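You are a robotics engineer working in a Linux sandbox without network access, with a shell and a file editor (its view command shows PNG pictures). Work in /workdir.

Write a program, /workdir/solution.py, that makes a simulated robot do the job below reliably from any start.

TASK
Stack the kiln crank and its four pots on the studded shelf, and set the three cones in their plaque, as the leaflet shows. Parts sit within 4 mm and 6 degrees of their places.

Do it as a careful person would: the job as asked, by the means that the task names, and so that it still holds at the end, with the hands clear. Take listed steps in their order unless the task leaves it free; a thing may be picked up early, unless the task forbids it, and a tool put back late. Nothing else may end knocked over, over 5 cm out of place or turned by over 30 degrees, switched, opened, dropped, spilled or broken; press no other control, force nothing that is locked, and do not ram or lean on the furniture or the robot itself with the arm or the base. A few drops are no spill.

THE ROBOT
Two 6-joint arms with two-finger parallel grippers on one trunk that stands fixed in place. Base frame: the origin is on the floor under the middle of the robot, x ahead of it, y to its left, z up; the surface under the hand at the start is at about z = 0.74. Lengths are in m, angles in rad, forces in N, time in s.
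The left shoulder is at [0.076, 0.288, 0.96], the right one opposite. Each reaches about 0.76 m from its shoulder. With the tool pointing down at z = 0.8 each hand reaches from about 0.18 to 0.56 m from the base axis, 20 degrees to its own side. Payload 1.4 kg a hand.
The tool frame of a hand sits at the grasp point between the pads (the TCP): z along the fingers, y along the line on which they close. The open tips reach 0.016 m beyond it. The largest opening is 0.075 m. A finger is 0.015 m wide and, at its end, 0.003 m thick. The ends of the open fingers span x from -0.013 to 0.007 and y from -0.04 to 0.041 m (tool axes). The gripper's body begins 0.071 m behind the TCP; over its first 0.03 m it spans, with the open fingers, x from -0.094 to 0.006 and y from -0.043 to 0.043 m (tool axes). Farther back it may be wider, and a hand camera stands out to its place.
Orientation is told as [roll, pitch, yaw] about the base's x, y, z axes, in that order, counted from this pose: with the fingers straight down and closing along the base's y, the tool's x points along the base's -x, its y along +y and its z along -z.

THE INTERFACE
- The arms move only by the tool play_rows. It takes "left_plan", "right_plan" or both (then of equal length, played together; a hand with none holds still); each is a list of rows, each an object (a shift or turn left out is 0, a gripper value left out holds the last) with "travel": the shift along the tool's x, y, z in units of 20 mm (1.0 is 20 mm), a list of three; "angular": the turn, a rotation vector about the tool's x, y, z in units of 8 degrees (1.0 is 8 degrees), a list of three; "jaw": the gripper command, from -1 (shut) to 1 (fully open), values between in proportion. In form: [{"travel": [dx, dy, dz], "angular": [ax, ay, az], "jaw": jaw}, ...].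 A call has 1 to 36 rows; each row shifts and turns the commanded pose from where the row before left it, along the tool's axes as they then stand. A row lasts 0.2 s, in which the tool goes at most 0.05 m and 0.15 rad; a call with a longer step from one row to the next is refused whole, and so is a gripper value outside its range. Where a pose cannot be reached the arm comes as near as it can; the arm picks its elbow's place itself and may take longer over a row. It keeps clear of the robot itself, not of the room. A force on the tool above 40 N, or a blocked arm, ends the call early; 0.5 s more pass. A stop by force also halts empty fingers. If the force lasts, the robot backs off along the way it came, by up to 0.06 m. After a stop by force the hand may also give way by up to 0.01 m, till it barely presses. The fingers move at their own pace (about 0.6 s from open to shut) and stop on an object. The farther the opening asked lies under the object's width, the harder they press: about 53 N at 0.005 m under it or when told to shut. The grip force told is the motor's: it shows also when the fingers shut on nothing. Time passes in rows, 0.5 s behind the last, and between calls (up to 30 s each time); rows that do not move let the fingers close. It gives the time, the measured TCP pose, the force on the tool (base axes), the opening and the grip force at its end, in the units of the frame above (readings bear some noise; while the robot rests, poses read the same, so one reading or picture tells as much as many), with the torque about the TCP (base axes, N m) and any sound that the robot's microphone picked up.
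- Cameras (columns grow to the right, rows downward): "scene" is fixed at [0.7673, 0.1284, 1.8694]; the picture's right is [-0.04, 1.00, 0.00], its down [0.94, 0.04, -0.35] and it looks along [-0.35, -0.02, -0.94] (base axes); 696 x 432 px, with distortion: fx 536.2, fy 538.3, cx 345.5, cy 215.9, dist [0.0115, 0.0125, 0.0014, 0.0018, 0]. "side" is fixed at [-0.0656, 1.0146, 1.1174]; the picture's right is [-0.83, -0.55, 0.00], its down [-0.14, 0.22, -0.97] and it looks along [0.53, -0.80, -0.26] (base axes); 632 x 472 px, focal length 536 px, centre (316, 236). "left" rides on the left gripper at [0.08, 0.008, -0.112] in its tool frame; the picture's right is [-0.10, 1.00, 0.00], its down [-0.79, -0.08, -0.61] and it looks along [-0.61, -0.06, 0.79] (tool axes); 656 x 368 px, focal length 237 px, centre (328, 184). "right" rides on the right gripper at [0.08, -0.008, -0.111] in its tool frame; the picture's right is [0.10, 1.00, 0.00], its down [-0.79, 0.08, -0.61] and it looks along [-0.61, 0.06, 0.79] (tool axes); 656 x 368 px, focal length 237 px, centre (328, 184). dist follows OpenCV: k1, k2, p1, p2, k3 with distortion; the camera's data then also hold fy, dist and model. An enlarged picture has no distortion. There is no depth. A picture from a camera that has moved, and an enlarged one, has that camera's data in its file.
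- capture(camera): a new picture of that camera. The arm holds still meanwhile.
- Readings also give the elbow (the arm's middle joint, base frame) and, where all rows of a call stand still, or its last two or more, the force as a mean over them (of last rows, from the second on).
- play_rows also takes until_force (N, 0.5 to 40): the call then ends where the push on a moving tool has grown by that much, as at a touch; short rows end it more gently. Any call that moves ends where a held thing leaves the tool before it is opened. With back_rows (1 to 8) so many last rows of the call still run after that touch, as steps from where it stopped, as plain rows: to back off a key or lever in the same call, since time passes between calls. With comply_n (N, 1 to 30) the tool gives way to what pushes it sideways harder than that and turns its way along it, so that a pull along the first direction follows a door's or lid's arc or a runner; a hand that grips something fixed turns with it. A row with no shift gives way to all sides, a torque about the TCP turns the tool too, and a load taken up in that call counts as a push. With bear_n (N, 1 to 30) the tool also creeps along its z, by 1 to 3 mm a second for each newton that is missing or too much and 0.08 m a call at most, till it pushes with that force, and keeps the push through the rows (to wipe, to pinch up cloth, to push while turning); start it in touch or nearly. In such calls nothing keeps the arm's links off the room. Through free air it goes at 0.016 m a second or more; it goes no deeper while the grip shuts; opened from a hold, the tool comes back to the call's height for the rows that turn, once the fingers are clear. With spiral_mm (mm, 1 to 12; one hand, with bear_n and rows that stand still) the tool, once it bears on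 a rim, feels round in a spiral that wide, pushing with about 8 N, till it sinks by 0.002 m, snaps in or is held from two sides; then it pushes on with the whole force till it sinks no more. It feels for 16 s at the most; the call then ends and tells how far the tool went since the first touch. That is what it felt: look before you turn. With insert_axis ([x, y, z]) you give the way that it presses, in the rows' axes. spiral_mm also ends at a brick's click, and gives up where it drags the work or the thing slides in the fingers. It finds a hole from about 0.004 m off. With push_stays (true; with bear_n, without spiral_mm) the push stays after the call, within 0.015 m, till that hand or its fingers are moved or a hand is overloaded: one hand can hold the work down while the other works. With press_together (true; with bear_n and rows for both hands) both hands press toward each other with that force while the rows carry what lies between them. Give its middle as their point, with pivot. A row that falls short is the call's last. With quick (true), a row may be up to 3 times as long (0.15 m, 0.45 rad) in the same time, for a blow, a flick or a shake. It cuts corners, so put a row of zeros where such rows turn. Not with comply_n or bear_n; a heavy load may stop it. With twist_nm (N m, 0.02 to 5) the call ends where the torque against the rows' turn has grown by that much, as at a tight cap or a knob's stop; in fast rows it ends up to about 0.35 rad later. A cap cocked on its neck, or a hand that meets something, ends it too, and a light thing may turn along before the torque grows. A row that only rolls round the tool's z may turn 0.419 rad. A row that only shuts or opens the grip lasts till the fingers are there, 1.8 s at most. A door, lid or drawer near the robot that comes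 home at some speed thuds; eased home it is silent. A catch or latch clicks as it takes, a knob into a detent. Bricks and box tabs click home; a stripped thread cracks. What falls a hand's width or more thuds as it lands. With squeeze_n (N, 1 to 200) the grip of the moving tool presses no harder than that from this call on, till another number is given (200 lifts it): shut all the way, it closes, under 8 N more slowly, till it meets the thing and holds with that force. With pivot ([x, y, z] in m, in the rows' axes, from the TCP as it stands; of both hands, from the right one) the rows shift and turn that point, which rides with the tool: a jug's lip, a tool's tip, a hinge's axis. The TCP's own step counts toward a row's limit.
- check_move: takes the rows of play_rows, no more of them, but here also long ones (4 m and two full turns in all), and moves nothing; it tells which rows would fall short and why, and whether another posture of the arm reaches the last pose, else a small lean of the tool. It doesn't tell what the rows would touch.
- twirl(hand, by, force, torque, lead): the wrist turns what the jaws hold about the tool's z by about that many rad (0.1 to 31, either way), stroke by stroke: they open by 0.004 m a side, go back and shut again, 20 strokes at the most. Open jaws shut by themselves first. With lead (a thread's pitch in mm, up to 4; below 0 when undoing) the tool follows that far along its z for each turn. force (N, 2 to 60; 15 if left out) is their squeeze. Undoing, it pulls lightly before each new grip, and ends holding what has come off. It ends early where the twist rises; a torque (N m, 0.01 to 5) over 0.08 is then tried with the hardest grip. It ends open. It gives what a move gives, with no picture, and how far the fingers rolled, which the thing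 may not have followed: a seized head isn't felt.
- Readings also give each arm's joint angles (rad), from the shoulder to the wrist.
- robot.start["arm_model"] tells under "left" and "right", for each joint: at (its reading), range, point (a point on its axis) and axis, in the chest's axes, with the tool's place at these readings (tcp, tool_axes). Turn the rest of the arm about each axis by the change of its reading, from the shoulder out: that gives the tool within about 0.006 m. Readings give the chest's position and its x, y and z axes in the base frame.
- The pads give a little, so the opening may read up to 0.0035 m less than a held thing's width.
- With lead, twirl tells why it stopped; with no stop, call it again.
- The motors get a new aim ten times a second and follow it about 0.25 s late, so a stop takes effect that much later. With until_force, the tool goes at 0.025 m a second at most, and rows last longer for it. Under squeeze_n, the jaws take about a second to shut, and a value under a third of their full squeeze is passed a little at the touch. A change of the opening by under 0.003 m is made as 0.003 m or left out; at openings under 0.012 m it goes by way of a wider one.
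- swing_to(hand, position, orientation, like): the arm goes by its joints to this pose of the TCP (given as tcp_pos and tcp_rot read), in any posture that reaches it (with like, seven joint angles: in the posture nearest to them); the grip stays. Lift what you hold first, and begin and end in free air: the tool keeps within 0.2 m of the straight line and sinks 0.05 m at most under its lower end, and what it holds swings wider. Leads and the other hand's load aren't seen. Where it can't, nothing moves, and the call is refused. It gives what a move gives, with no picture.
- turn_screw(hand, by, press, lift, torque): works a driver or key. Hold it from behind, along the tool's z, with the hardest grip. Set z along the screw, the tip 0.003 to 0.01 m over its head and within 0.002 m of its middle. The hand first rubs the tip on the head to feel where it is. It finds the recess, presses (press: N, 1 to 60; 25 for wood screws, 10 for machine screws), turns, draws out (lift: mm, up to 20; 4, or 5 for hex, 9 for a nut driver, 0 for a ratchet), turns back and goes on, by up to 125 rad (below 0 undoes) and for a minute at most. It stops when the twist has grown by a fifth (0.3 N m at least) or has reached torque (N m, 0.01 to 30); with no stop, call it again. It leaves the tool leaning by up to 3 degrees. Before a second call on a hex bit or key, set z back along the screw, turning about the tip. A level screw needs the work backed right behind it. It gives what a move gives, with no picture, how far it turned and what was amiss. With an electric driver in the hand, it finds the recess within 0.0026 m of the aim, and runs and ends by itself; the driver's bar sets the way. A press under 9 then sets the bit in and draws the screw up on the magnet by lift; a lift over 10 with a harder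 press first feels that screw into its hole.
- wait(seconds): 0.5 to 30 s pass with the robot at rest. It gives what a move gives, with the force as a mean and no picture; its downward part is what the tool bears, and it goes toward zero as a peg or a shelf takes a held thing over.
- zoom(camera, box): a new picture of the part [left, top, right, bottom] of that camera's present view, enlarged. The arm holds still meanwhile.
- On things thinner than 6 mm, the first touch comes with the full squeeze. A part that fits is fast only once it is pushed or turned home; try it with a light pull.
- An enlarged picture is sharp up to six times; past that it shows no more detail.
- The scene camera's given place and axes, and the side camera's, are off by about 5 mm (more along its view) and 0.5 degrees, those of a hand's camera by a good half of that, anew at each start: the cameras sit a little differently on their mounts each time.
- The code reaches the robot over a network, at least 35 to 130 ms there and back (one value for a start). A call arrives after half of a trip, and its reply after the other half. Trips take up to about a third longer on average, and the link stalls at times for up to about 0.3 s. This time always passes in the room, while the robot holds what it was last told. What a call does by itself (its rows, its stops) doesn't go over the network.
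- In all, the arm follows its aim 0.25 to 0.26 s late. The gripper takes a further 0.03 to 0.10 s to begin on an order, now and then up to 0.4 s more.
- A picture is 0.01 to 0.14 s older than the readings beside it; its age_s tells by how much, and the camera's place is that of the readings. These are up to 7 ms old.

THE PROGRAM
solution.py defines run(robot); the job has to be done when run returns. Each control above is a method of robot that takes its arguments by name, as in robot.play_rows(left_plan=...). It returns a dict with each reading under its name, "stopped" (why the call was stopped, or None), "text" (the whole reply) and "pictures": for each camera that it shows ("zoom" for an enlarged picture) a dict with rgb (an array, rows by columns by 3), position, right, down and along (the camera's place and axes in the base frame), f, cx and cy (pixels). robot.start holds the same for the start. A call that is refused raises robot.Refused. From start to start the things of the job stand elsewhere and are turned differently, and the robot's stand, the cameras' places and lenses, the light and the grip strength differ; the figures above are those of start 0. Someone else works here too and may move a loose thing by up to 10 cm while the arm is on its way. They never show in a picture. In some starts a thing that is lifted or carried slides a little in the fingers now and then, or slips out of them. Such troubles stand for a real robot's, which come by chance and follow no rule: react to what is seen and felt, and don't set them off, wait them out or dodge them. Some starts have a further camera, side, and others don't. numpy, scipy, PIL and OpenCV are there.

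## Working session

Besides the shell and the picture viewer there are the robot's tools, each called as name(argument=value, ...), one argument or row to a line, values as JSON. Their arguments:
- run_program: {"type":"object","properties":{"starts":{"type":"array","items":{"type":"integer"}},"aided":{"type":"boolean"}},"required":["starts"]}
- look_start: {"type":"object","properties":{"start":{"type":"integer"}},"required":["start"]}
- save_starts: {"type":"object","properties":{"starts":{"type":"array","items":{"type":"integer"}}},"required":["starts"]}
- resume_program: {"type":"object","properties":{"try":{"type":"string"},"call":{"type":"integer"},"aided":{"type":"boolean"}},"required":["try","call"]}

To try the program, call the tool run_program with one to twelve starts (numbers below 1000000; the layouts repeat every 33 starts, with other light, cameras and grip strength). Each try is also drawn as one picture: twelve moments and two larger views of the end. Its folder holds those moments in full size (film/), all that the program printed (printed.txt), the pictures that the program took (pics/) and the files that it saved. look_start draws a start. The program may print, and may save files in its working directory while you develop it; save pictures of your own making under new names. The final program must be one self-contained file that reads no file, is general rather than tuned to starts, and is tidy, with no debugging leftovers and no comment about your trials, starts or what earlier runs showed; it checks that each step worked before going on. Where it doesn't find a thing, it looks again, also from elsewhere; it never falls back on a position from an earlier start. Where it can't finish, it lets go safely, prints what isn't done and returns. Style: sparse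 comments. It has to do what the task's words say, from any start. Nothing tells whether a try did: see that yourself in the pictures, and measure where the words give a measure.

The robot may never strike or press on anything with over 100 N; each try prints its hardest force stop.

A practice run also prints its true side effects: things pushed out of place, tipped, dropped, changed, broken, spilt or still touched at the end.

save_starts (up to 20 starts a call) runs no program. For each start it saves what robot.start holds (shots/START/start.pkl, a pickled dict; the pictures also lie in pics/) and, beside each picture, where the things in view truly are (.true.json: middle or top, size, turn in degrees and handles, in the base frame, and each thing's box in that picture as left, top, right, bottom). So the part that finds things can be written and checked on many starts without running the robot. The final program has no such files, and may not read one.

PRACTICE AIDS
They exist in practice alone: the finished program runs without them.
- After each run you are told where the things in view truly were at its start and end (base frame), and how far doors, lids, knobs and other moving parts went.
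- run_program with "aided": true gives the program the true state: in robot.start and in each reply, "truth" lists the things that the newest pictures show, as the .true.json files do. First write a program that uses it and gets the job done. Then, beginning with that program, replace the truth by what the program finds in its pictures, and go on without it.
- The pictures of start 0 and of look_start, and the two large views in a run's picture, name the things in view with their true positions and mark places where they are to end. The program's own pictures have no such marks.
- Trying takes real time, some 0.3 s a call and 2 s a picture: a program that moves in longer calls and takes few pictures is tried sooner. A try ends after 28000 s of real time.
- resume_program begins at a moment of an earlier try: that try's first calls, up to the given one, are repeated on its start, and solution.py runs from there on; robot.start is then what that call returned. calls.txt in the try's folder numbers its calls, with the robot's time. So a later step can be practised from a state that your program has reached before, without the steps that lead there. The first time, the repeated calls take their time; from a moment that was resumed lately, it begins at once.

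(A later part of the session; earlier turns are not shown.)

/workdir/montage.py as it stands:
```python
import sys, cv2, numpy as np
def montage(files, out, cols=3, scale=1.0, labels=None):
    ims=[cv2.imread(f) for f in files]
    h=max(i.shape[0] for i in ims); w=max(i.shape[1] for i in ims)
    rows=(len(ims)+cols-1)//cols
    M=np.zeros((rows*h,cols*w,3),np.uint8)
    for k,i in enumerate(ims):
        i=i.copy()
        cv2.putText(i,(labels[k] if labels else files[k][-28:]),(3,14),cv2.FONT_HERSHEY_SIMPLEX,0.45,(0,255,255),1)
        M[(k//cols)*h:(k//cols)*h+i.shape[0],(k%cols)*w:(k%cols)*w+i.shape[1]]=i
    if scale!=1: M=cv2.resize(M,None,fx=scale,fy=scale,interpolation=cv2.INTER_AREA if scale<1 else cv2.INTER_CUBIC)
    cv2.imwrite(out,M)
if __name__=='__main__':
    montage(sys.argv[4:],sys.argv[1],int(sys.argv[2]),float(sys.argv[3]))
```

View /workdir/tmp/m1.png

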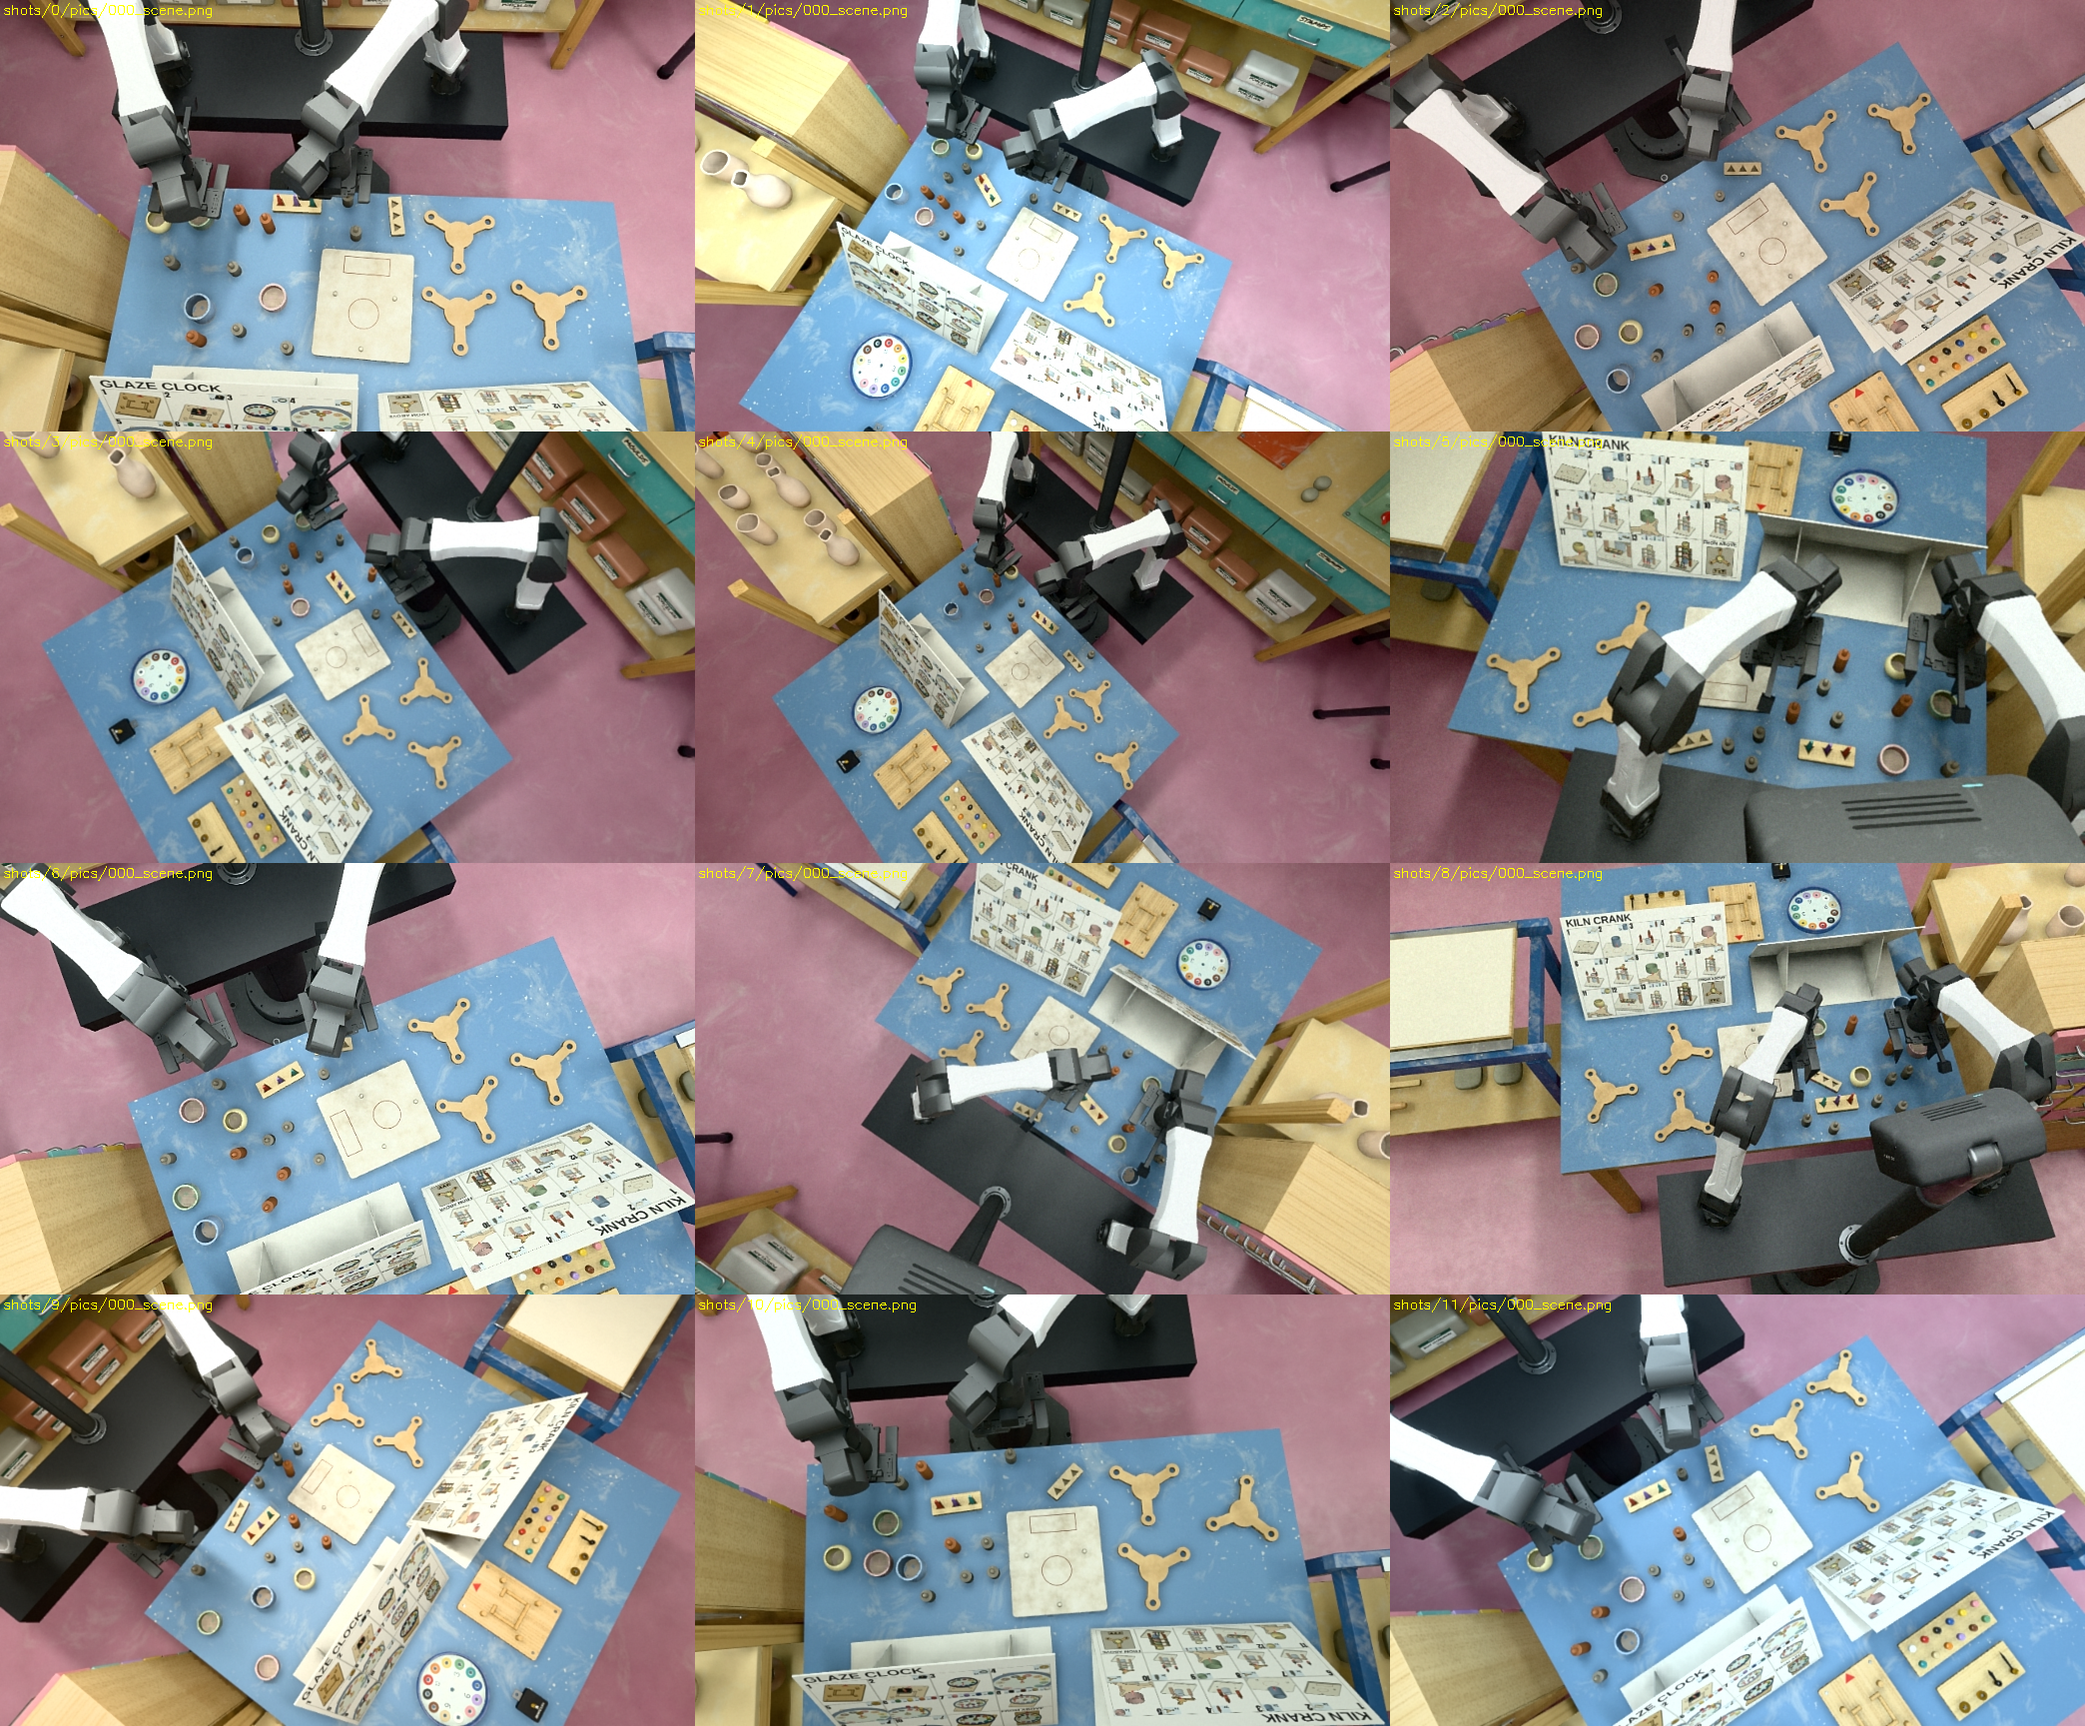

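View /workdir/tmp/m2.png

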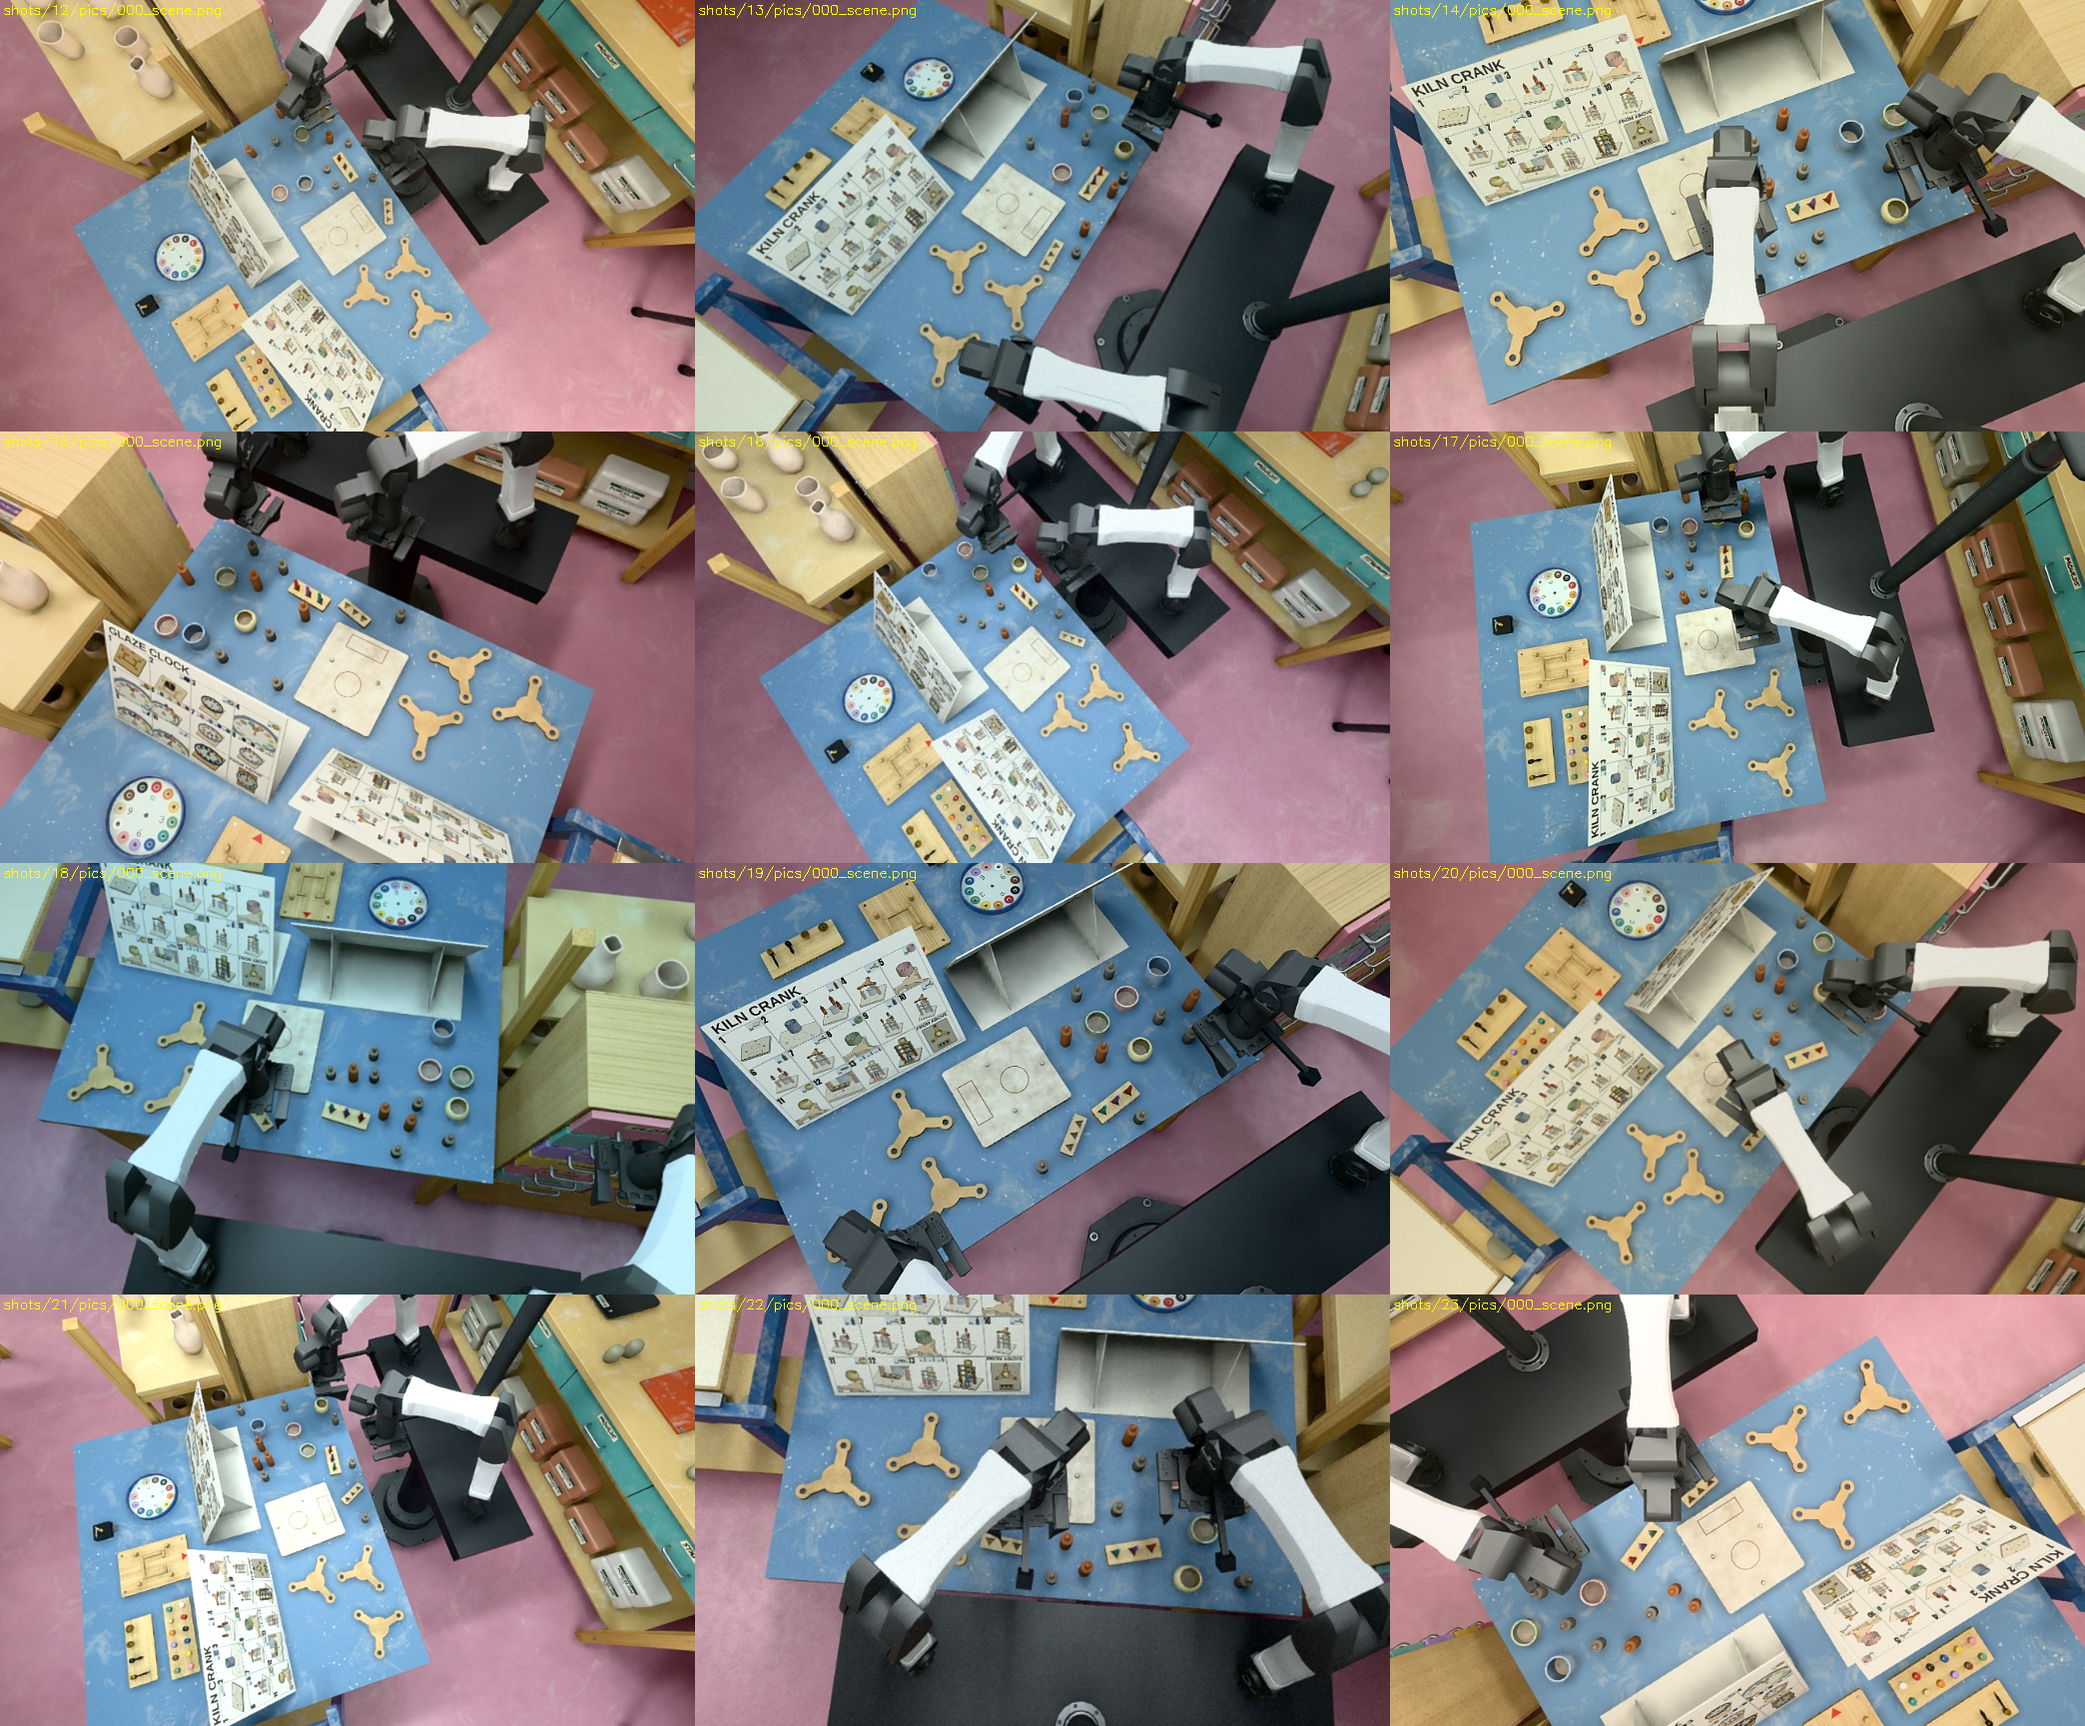

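```bash
cd /workdir; cat > lay.py <<'E'
import json,glob,pickle,numpy as np
for s in range(33):
    T={}
    for f in glob.glob(f'shots/{s}/pics/*.true.json'):
        for t in json.load(open(f))['things']:
            T[(t['name'],tuple(t['centre']))]=t
    st=pickle.load(open(f'shots/{s}/start.pkl','rb'))
    sh=[t for t in T.values() if 'shelf' in t['name']][0]
    se=[(t['centre'][:2],t['yaw']) for t in T.values() if 'setter' in t['name']]
    names=sorted(set(t['name'] for t in T.values()))
    P=st['pictures']
    print(s,len(T),sh['centre'],sh['yaw'],'scene',P['scene']['position'].round(2),P['scene']['f'],P['scene']['rgb'].shape[:2],list(P), P['left']['rgb'].shape[:2],P['left']['f'],[n for n in names if n not in ('studded kiln shelf','blue sake cup','tall crank pillar','three-armed setter','pink ramekin','green ramekin','short crank pillar')])
E
python3 lay.py
```

```text
0 16 [0.537, 0.138, 0.752] -92.0 scene [0.77 0.13 1.87] 536.2 (432, 696) ['scene', 'right', 'left', 'side'] (368, 656) 237.3 []
1 16 [0.487, 0.089, 0.752] -93.0 scene [0.64 0.2  1.85] 362.0 (432, 696) ['scene', 'right', 'left', 'side'] (368, 656) 237.3 []
2 16 [0.583, 0.051, 0.752] -86.0 scene [ 0.54 -0.02  1.93] 494.3 (432, 696) ['scene', 'right', 'left', 'side'] (368, 656) 237.3 []
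3 16 [0.52, 0.109, 0.752] -93.0 scene [0.61 0.27 1.9 ] 384.0 (432, 696) ['scene', 'right', 'left', 'side'] (368, 656) 237.3 []
4 16 [0.525, 0.2, 0.752] -90.0 scene [0.65 0.42 1.92] 324.3 (432, 696) ['scene', 'right', 'left', 'side'] (368, 656) 237.3 []
5 16 [0.432, 0.207, 0.752] -85.0 scene [-0.06  0.1   1.87] 574.4 (432, 696) ['scene', 'right', 'left', 'side'] (368, 656) 237.3 []
6 16 [0.578, 0.09, 0.752] 3.0 scene [0.57 0.01 1.94] 513.8 (432, 696) ['scene', 'right', 'left', 'side'] (368, 656) 237.3 []
7 16 [0.44, 0.116, 0.752] -91.0 scene [0.2  0.01 1.93] 381.5 (432, 696) ['scene', 'right', 'left', 'side'] (368, 656) 237.3 []
8 16 [0.475, 0.15, 0.752] -90.0 scene [-0.19  0.28  2.17] 574.4 (432, 696) ['scene', 'right', 'left', 'side'] (368, 656) 237.3 []
9 16 [0.561, 0.257, 0.752] -89.0 scene [ 0.77 -0.02  1.83] 416.9 (432, 696) ['scene', 'right', 'left', 'side'] (368, 656) 237.3 []
10 16 [0.542, 0.104, 0.752] -90.0 scene [0.67 0.06 1.88] 521.4 (432, 696) ['scene', 'right', 'left', 'side'] (368, 656) 237.3 []
11 16 [0.547, 0.203, 0.752] -89.0 scene [0.66 0.06 1.87] 478.0 (432, 696) ['scene', 'right', 'left', 'side'] (368, 656) 237.3 []
12 16 [0.509, 0.147, 0.752] -89.0 scene [0.56 0.24 1.89] 331.0 (432, 696) ['scene', 'right', 'left', 'side'] (368, 656) 237.3 []
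13 16 [0.622, 0.037, 0.752] -93.0 scene [0.31 0.41 1.85] 419.8 (432, 696) ['scene', 'right', 'left', 'side'] (368, 656) 237.3 []
14 16 [0.527, 0.206, 0.752] -88.0 scene [0.16 0.27 1.87] 548.8 (432, 696) ['scene', 'right', 'left', 'side'] (368, 656) 237.3 []
15 16 [0.526, 0.111, 0.752] -90.0 scene [0.83 0.27 1.85] 478.3 (432, 696) ['scene', 'right', 'left', 'side'] (368, 656) 237.3 []
16 16 [0.539, 0.159, 0.752] -86.0 scene [0.62 0.33 1.88] 336.0 (432, 696) ['scene', 'right', 'left', 'side'] (368, 656) 237.3 []
17 16 [0.475, 0.05, 0.752] -90.0 scene [0.45 0.27 1.89] 364.6 (432, 696) ['scene', 'right', 'left', 'side'] (368, 656) 237.3 []
18 16 [0.593, 0.257, 0.752] -91.0 scene [0.1  0.02 1.93] 516.5 (432, 696) ['scene', 'right', 'left', 'side'] (368, 656) 237.3 []
19 16 [0.583, 0.151, 0.752] 179.0 scene [0.24 0.27 1.86] 519.3 (432, 696) ['scene', 'right', 'left', 'side'] (368, 656) 237.3 []
20 16 [0.484, 0.171, 0.752] -95.0 scene [0.37 0.26 1.91] 446.9 (432, 696) ['scene', 'right', 'left', 'side'] (368, 656) 237.3 []
21 16 [0.577, 0.142, 0.752] -86.0 scene [0.56 0.52 1.87] 341.8 (432, 696) ['scene', 'right', 'left', 'side'] (368, 656) 237.3 []
22 16 [0.443, 0.088, 0.752] -87.0 scene [0.09 0.09 1.9 ] 574.4 (432, 696) ['scene', 'right', 'left', 'side'] (368, 656) 237.3 []
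23 16 [0.528, 0.164, 0.752] -89.0 scene [0.53 0.14 1.91] 522.2 (432, 696) ['scene', 'right', 'left', 'side'] (368, 656) 237.3 []
24 16 [0.46, 0.135, 0.752] -88.0 scene [0.62 0.05 1.89] 512.8 (432, 696) ['scene', 'right', 'left', 'side'] (368, 656) 237.3 []
25 16 [0.453, 0.162, 0.752] -89.0 scene [0.18 0.04 1.92] 445.8 (432, 696) ['scene', 'right', 'left', 'side'] (368, 656) 237.3 []
26 16 [0.432, 0.201, 0.752] -100.0 scene [-0.15  0.43  2.18] 574.4 (432, 696) ['scene', 'right', 'left', 'side'] (368, 656) 237.3 []
27 16 [0.474, 0.061, 0.752] -94.0 scene [ 0.2  -0.05  1.91] 372.2 (432, 696) ['scene', 'right', 'left', 'side'] (368, 656) 237.3 []
28 16 [0.59, 0.151, 0.752] -90.0 scene [0.04 0.06 1.91] 545.6 (432, 696) ['scene', 'right', 'left', 'side'] (368, 656) 237.3 []
29 16 [0.48, 0.209, 0.752] -89.0 scene [-0.01  0.22  1.96] 574.4 (432, 696) ['scene', 'right', 'left', 'side'] (368, 656) 237.3 []
30 16 [0.54, 0.157, 0.752] -88.0 scene [0.05 0.18 1.88] 529.4 (432, 696) ['scene', 'right', 'left', 'side'] (368, 656) 237.3 []
31 16 [0.477, 0.16, 0.752] -92.0 scene [0.03 0.29 1.9 ] 558.3 (432, 696) ['scene', 'right', 'left', 'side'] (368, 656) 237.3 []
32 16 [0.586, 0.101, 0.752] -91.0 scene [0.81 0.11 1.84] 574.4 (432, 696) ['scene', 'right', 'left', 'side'] (368, 656) 237.3 []
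```

```bash
cd /workdir; cat > solution.py <<'E'
import numpy as np, cv2
def run(robot):
    def z(cam,box,name):
        r=robot.zoom(camera=cam,box=box)
        p=r['pictures']['zoom']
        print(name,p['rgb'].shape,{k:v for k,v in p.items() if k!='rgb'}, r['time'])
        cv2.imwrite(name+'.png',p['rgb'][:,:,::-1])
        return r
    r=z('scene',[0,60,300,270],'leaf')
    print(r['text'])
    i=0
    for y in (60,110,160,200):
        for x in (0,70,140,200):
            z('scene',[x,y,x+116,y+72],'l%02d'%i); i+=1
    z('scene',[360,215,476,300],'cones')
    z('scene',[240,165,390,295],'shelf')
    z('scene',[180,215,310,370],'setter')
    z('scene',[360,90,510,210],'pots')
E
```

```text
(no output)
```

run_program(
  starts=[19],
  aided=true,
)

```text
start 19: the program crashed; ended at 0 s after 1 calls; force stops 0; side effects: none; picture: runs/003_start19/film.png
truly, at the start (base frame, m): studded kiln shelf middle [0.583, 0.151, 0.752], turned 179.0 degrees; blue sake cup middle [0.628, -0.293, 0.768], turned -157.0 degrees; tall crank pillar middle [0.602, -0.02, 0.785], turned 148.0 degrees; tall crank pillar middle [0.526, -0.065, 0.785], turned 111.0 degrees; tall crank pillar middle [0.522, -0.312, 0.785], turned -38.0 degrees; three-armed setter middle [0.466, 0.382, 0.746], turned -89.0 degrees; pink ramekin middle [0.613, -0.196, 0.755], turned 95.0 degrees; short crank pillar middle [0.692, -0.202, 0.77], turned 56.0 degrees; short crank pillar middle [0.362, -0.057, 0.77], turned 69.0 degrees; short crank pillar middle [0.457, -0.262, 0.77], turned -94.0 degrees; three-armed setter middle [0.638, 0.369, 0.746], turned -91.0 degrees; green ramekin middle [0.596, -0.103, 0.755], turned -74.0 degrees; short crank pillar middle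 [0.532, -0.233, 0.77], turned -111.0 degrees; short crank pillar middle [0.385, 0.181, 0.77], turned 40.0 degrees; short crank pillar middle [0.684, -0.103, 0.77], turned -10.0 degrees; three-armed setter middle [0.45, 0.578, 0.746], turned -13.0 degrees
truly, at the end (base frame, m): studded kiln shelf middle [0.583, 0.151, 0.752], turned 179.0 degrees; blue sake cup middle [0.628, -0.293, 0.768], turned -157.0 degrees; tall crank pillar middle [0.602, -0.02, 0.785], turned 148.0 degrees; tall crank pillar middle [0.526, -0.065, 0.785], turned 111.0 degrees; tall crank pillar middle [0.522, -0.312, 0.785], turned -38.0 degrees; three-armed setter middle [0.466, 0.382, 0.746], turned -89.0 degrees; pink ramekin middle [0.613, -0.196, 0.755], turned 95.0 degrees; short crank pillar middle [0.692, -0.202, 0.77], turned 56.0 degrees; short crank pillar middle [0.362, -0.057, 0.77], turned 69.0 degrees; short crank pillar middle [0.457, -0.262, 0.77], turned -94.0 degrees; three-armed setter middle [0.638, 0.369, 0.746], turned -91.0 degrees; green ramekin middle [0.596, -0.103, 0.755], turned -74.0 degrees; short crank pillar middle [0.532, -0.233, 0.77], turned -111.0 degrees; short crank pillar middle [0.385, 0.181, 0.77], turned 40.0 degrees; short crank pillar middle [0.684, -0.103, 0.77], turned -10.0 degrees; three-armed setter middle [0.45, 0.578, 0.746], turned -13.0 degrees
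Traceback (most recent call last):
  File "solution.py", line 9, in run
    r=z('scene',[0,60,300,270],'leaf')
  File "solution.py", line 6, in z
    print(name,p['rgb'].shape,{k:v for k,v in p.items() if k!='rgb'}, r['time'])
                                                                      ~^^^^^^^^
KeyError: 'time'
```

run_program(
  starts=[19],
  aided=true,
)

```text
start 19: the program ran to its end; ended at 2 s after 21 calls; force stops 0; side effects: none; picture: runs/004_start19/film.png
truly, at the start (base frame, m): studded kiln shelf middle [0.583, 0.151, 0.752], turned 179.0 degrees; blue sake cup middle [0.628, -0.293, 0.768], turned -157.0 degrees; tall crank pillar middle [0.602, -0.02, 0.785], turned 148.0 degrees; tall crank pillar middle [0.526, -0.065, 0.785], turned 111.0 degrees; tall crank pillar middle [0.522, -0.312, 0.785], turned -38.0 degrees; three-armed setter middle [0.466, 0.382, 0.746], turned -89.0 degrees; pink ramekin middle [0.613, -0.196, 0.755], turned 95.0 degrees; short crank pillar middle [0.692, -0.202, 0.77], turned 56.0 degrees; short crank pillar middle [0.362, -0.057, 0.77], turned 69.0 degrees; short crank pillar middle [0.457, -0.262, 0.77], turned -94.0 degrees; three-armed setter middle [0.638, 0.369, 0.746], turned -91.0 degrees; green ramekin middle [0.596, -0.103, 0.755], turned -74.0 degrees; short crank pillar middle [0.532, -0.233, 0.77], turned -111.0 degrees; short crank pillar middle [0.385, 0.181, 0.77], turned 40.0 degrees; short crank pillar middle [0.684, -0.103, 0.77], turned -10.0 degrees; three-armed setter middle [0.45, 0.578, 0.746], turned -13.0 degrees
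truly, at the end (base frame, m): studded kiln shelf middle [0.583, 0.151, 0.752], turned 179.0 degrees; blue sake cup middle [0.628, -0.293, 0.768], turned -157.0 degrees; tall crank pillar middle [0.602, -0.02, 0.785], turned 148.0 degrees; tall crank pillar middle [0.526, -0.065, 0.785], turned 111.0 degrees; tall crank pillar middle [0.522, -0.312, 0.785], turned -38.0 degrees; three-armed setter middle [0.466, 0.382, 0.746], turned -89.0 degrees; pink ramekin middle [0.613, -0.196, 0.755], turned 95.0 degrees; short crank pillar middle [0.692, -0.202, 0.77], turned 56.0 degrees; short crank pillar middle [0.362, -0.057, 0.77], turned 69.0 degrees; short crank pillar middle [0.457, -0.262, 0.77], turned -94.0 degrees; three-armed setter middle [0.638, 0.369, 0.746], turned -91.0 degrees; green ramekin middle [0.596, -0.103, 0.755], turned -74.0 degrees; short crank pillar middle [0.532, -0.233, 0.77], turned -111.0 degrees; short crank pillar middle [0.385, 0.181, 0.77], turned 40.0 degrees; short crank pillar middle [0.684, -0.103, 0.77], turned -10.0 degrees; three-armed setter middle [0.45, 0.578, 0.746], turned -13.0 degrees
array([0.2428, 0.2664, 1.8596]), 'right': array([-0.5307, -0.8475,  0.    ]), 'down': array([-0.8046,  0.5038, -0.3143]), 'along': array([ 0.2664, -0.1668, -0.9493]), 'f': 3116.0, 'cx': 1233.1, 'cy': 336.4, 'age_s': 0.044}
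l11 (434, 696, 3) {'position': array([0.2428, 0.2664, 1.8596]), 'right': array([-0.5307, -0.8475,  0.    ]), 'down': array([-0.8046,  0.5038, -0.3143]), 'along': array([ 0.2664, -0.1668, -0.9493]), 'f': 3113.9, 'cx': 872.8, 'cy': 336.1, 'age_s': 0.03}
l12 (434, 696, 3) {'position': array([0.2428, 0.2664, 1.8596]), 'right': array([-0.5307, -0.8475,  0.    ]), 'down': array([-0.8046,  0.5038, -0.3143]), 'along': array([ 0.2664, -0.1668, -0.9493]), 'f': 3144.5, 'cx': 2084.2, 'cy': 97.2, 'age_s': 0.04}
l13 (434, 696, 3) {'position': array([0.2428, 0.2664, 1.8596]), 'right': array([-0.5307, -0.8475,  0.    ]), 'down': array([-0.8046,  0.5038, -0.3143]), 'along': array([ 0.2664, -0.1668, -0.9493]), 'f': 3124.6, 'cx': 1655.5, 'cy': 97.2, 'age_s': 0.049}
l14 (434, 696, 3) {'position': array([0.2428, 0.2664, 1.8596]), 'right': array([-0.5307, -0.8475,  0.    ]), 'down': array([-0.8046,  0.5038, -0.3143]), 'along': array([ 0.2664, -0.1668, -0.9493]), 'f': 3116.0, 'cx': 1233.1, 'cy': 97.1, 'age_s': 0.036}
l15 (434, 696, 3) {'position': array([0.2428, 0.2664, 1.8596]), 'right': array([-0.5307, -0.8475,  0.    ]), 'down': array([-0.8046,  0.5038, -0.3143]), 'along': array([ 0.2664, -0.1668, -0.9493]), 'f': 3113.9, 'cx': 872.8, 'cy': 97.2, 'age_s': 0.022}
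cones (434, 696, 3) {'position': array([0.2428, 0.2664, 1.8596]), 'right': array([-0.5307, -0.8475,  0.    ]), 'down': array([-0.8046,  0.5038, -0.3143]), 'along': array([ 0.2664, -0.1668, -0.9493]), 'f': 2663.5, 'cx': -23.2, 'cy': 4.8, 'age_s': 0.032}
shelf (434, 696, 3) {'position': array([0.2428, 0.2664, 1.8596]), 'right': array([-0.5307, -0.8475,  0.    ]), 'down': array([-0.8046,  0.5038, -0.3143]), 'along': array([ 0.2664, -0.1668, -0.9493]), 'f': 1741.1, 'cx': 450.4, 'cy': 170.1, 'age_s': 0.042}
setter (434, 696, 3) {'position': array([0.2428, 0.2664, 1.8596]), 'right': array([-0.5307, -0.8475,  0.    ]), 'down': array([-0.8046,  0.5038, -0.3143]), 'along': array([ 0.2664, -0.1668, -0.9493]), 'f': 1463.0, 'cx': 631.1, 'cy': 2.6, 'age_s': 0.051}
pots (434, 696, 3) {'position': array([0.2428, 0.2664, 1.8596]), 'right': array([-0.5307, -0.8475,  0.    ]), 'down': array([-0.8046,  0.5038, -0.3143]), 'along': array([ 0.2664, -0.1668, -0.9493]), 'f': 1886.7, 'cx': 23.6, 'cy': 455.6, 'age_s': 0.028}
```

```bash
cd /workdir; ls runs/004_start19 runs/004_start19/pics | head -60; cd runs/004_start19; python3 ../../montage.py ../../tmp/m1.png 2 1 cones.png shelf.png setter.png pots.png
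```

```text
runs/004_start19:
calls.txt
cones.png
film
film.png
l00.png
l01.png
l02.png
l03.png
l04.png
l05.png
l06.png
l07.png
l08.png
l09.png
l10.png
l11.png
l12.png
l13.png
l14.png
l15.png
leaf.png
pics
pots.png
printed.txt
setter.png
shelf.png
solution.py

runs/004_start19/pics:
000_left.json
000_left.png
000_right.json
000_right.png
000_scene.json
000_scene.png
000_side.json
000_side.png
001_zoom.json
001_zoom.png
002_zoom.json
002_zoom.png
003_zoom.json
003_zoom.png
004_zoom.json
004_zoom.png
005_zoom.json
005_zoom.png
006_zoom.json
006_zoom.png
007_zoom.json
007_zoom.png
008_zoom.json
008_zoom.png
009_zoom.json
009_zoom.png
010_zoom.json
010_zoom.png
011_zoom.json
011_zoom.png
```

View /workdir/tmp/m1.png

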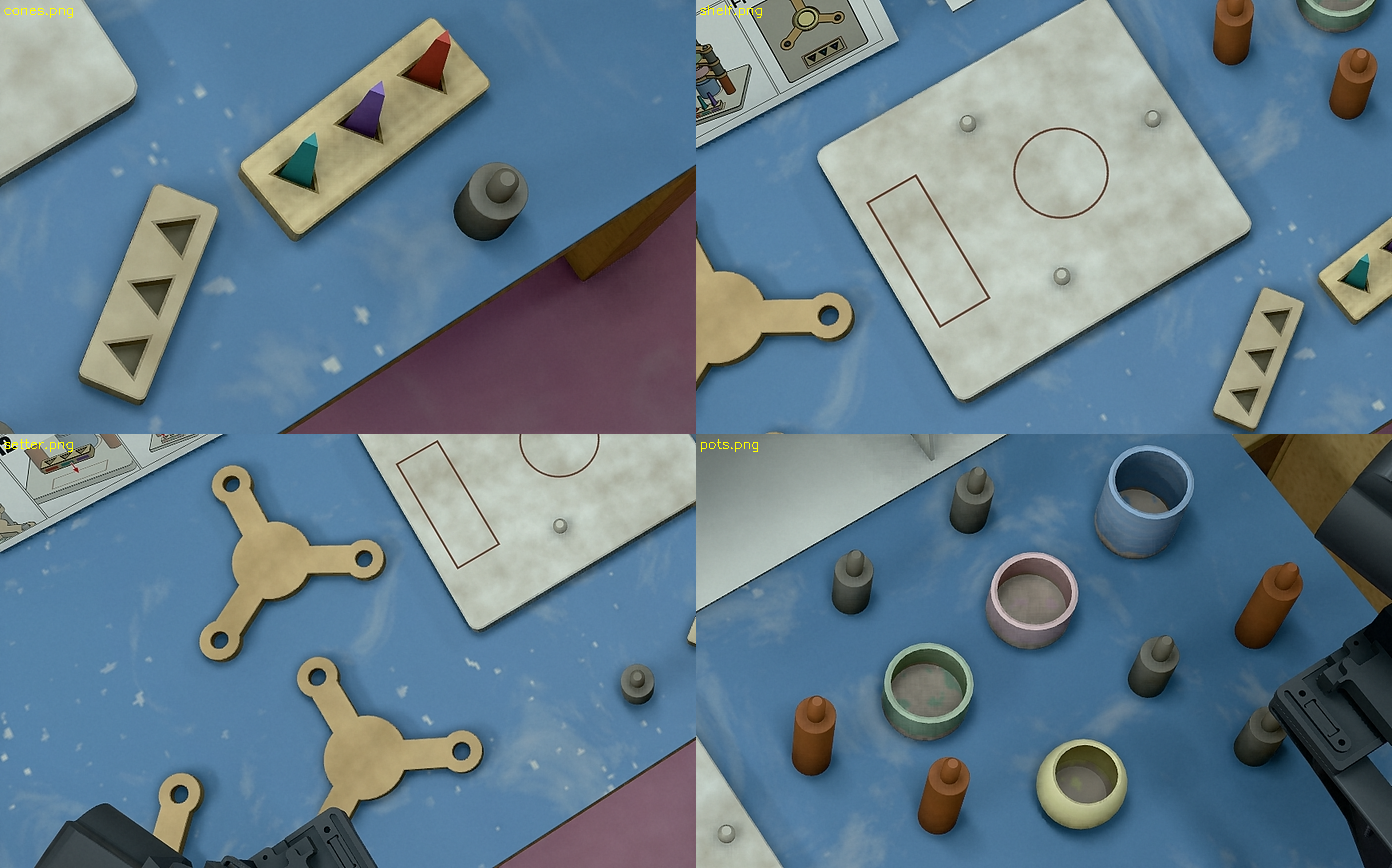

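```bash
cd /workdir; cat > stitch.py <<'E'
import json,cv2,numpy as np
F=3120.;W,H=1900,1300;cx,cy=2090,940
M=np.zeros((H,W,3),np.uint8)
for i in range(2,18):
    j=json.load(open(f'runs/004_start19/pics/{i:03d}_zoom.json')); im=cv2.imread(f'runs/004_start19/pics/{i:03d}_zoom.png')
    s=F/j['f']
    A=np.array([[s,0,cx-s*j['cx']],[0,s,cy-s*j['cy']]])
    w=cv2.warpAffine(im,A,(W,H),flags=cv2.INTER_CUBIC); m=cv2.warpAffine(np.ones(im.shape[:2],np.uint8),A,(W,H),flags=0)
    m=cv2.erode(m,np.ones((5,5)))>0
    M[m]=w[m]
cv2.imwrite('tmp/leaf.png',M)
def P(u,v): return [(u-345.5)*6+cx,(v-216)*6+cy]
src=np.float32([P(4,150),P(217,62),P(301,174),P(99,268)])
Hh=cv2.getPerspectiveTransform(src,np.float32([[20,20],[1980,20],[1980,1380],[20,1380]]))
cv2.imwrite('tmp/leaf2.png',cv2.warpPerspective(M,Hh,(2000,1400),flags=cv2.INTER_CUBIC))
E
python3 stitch.py
```

```text
(no output)
```

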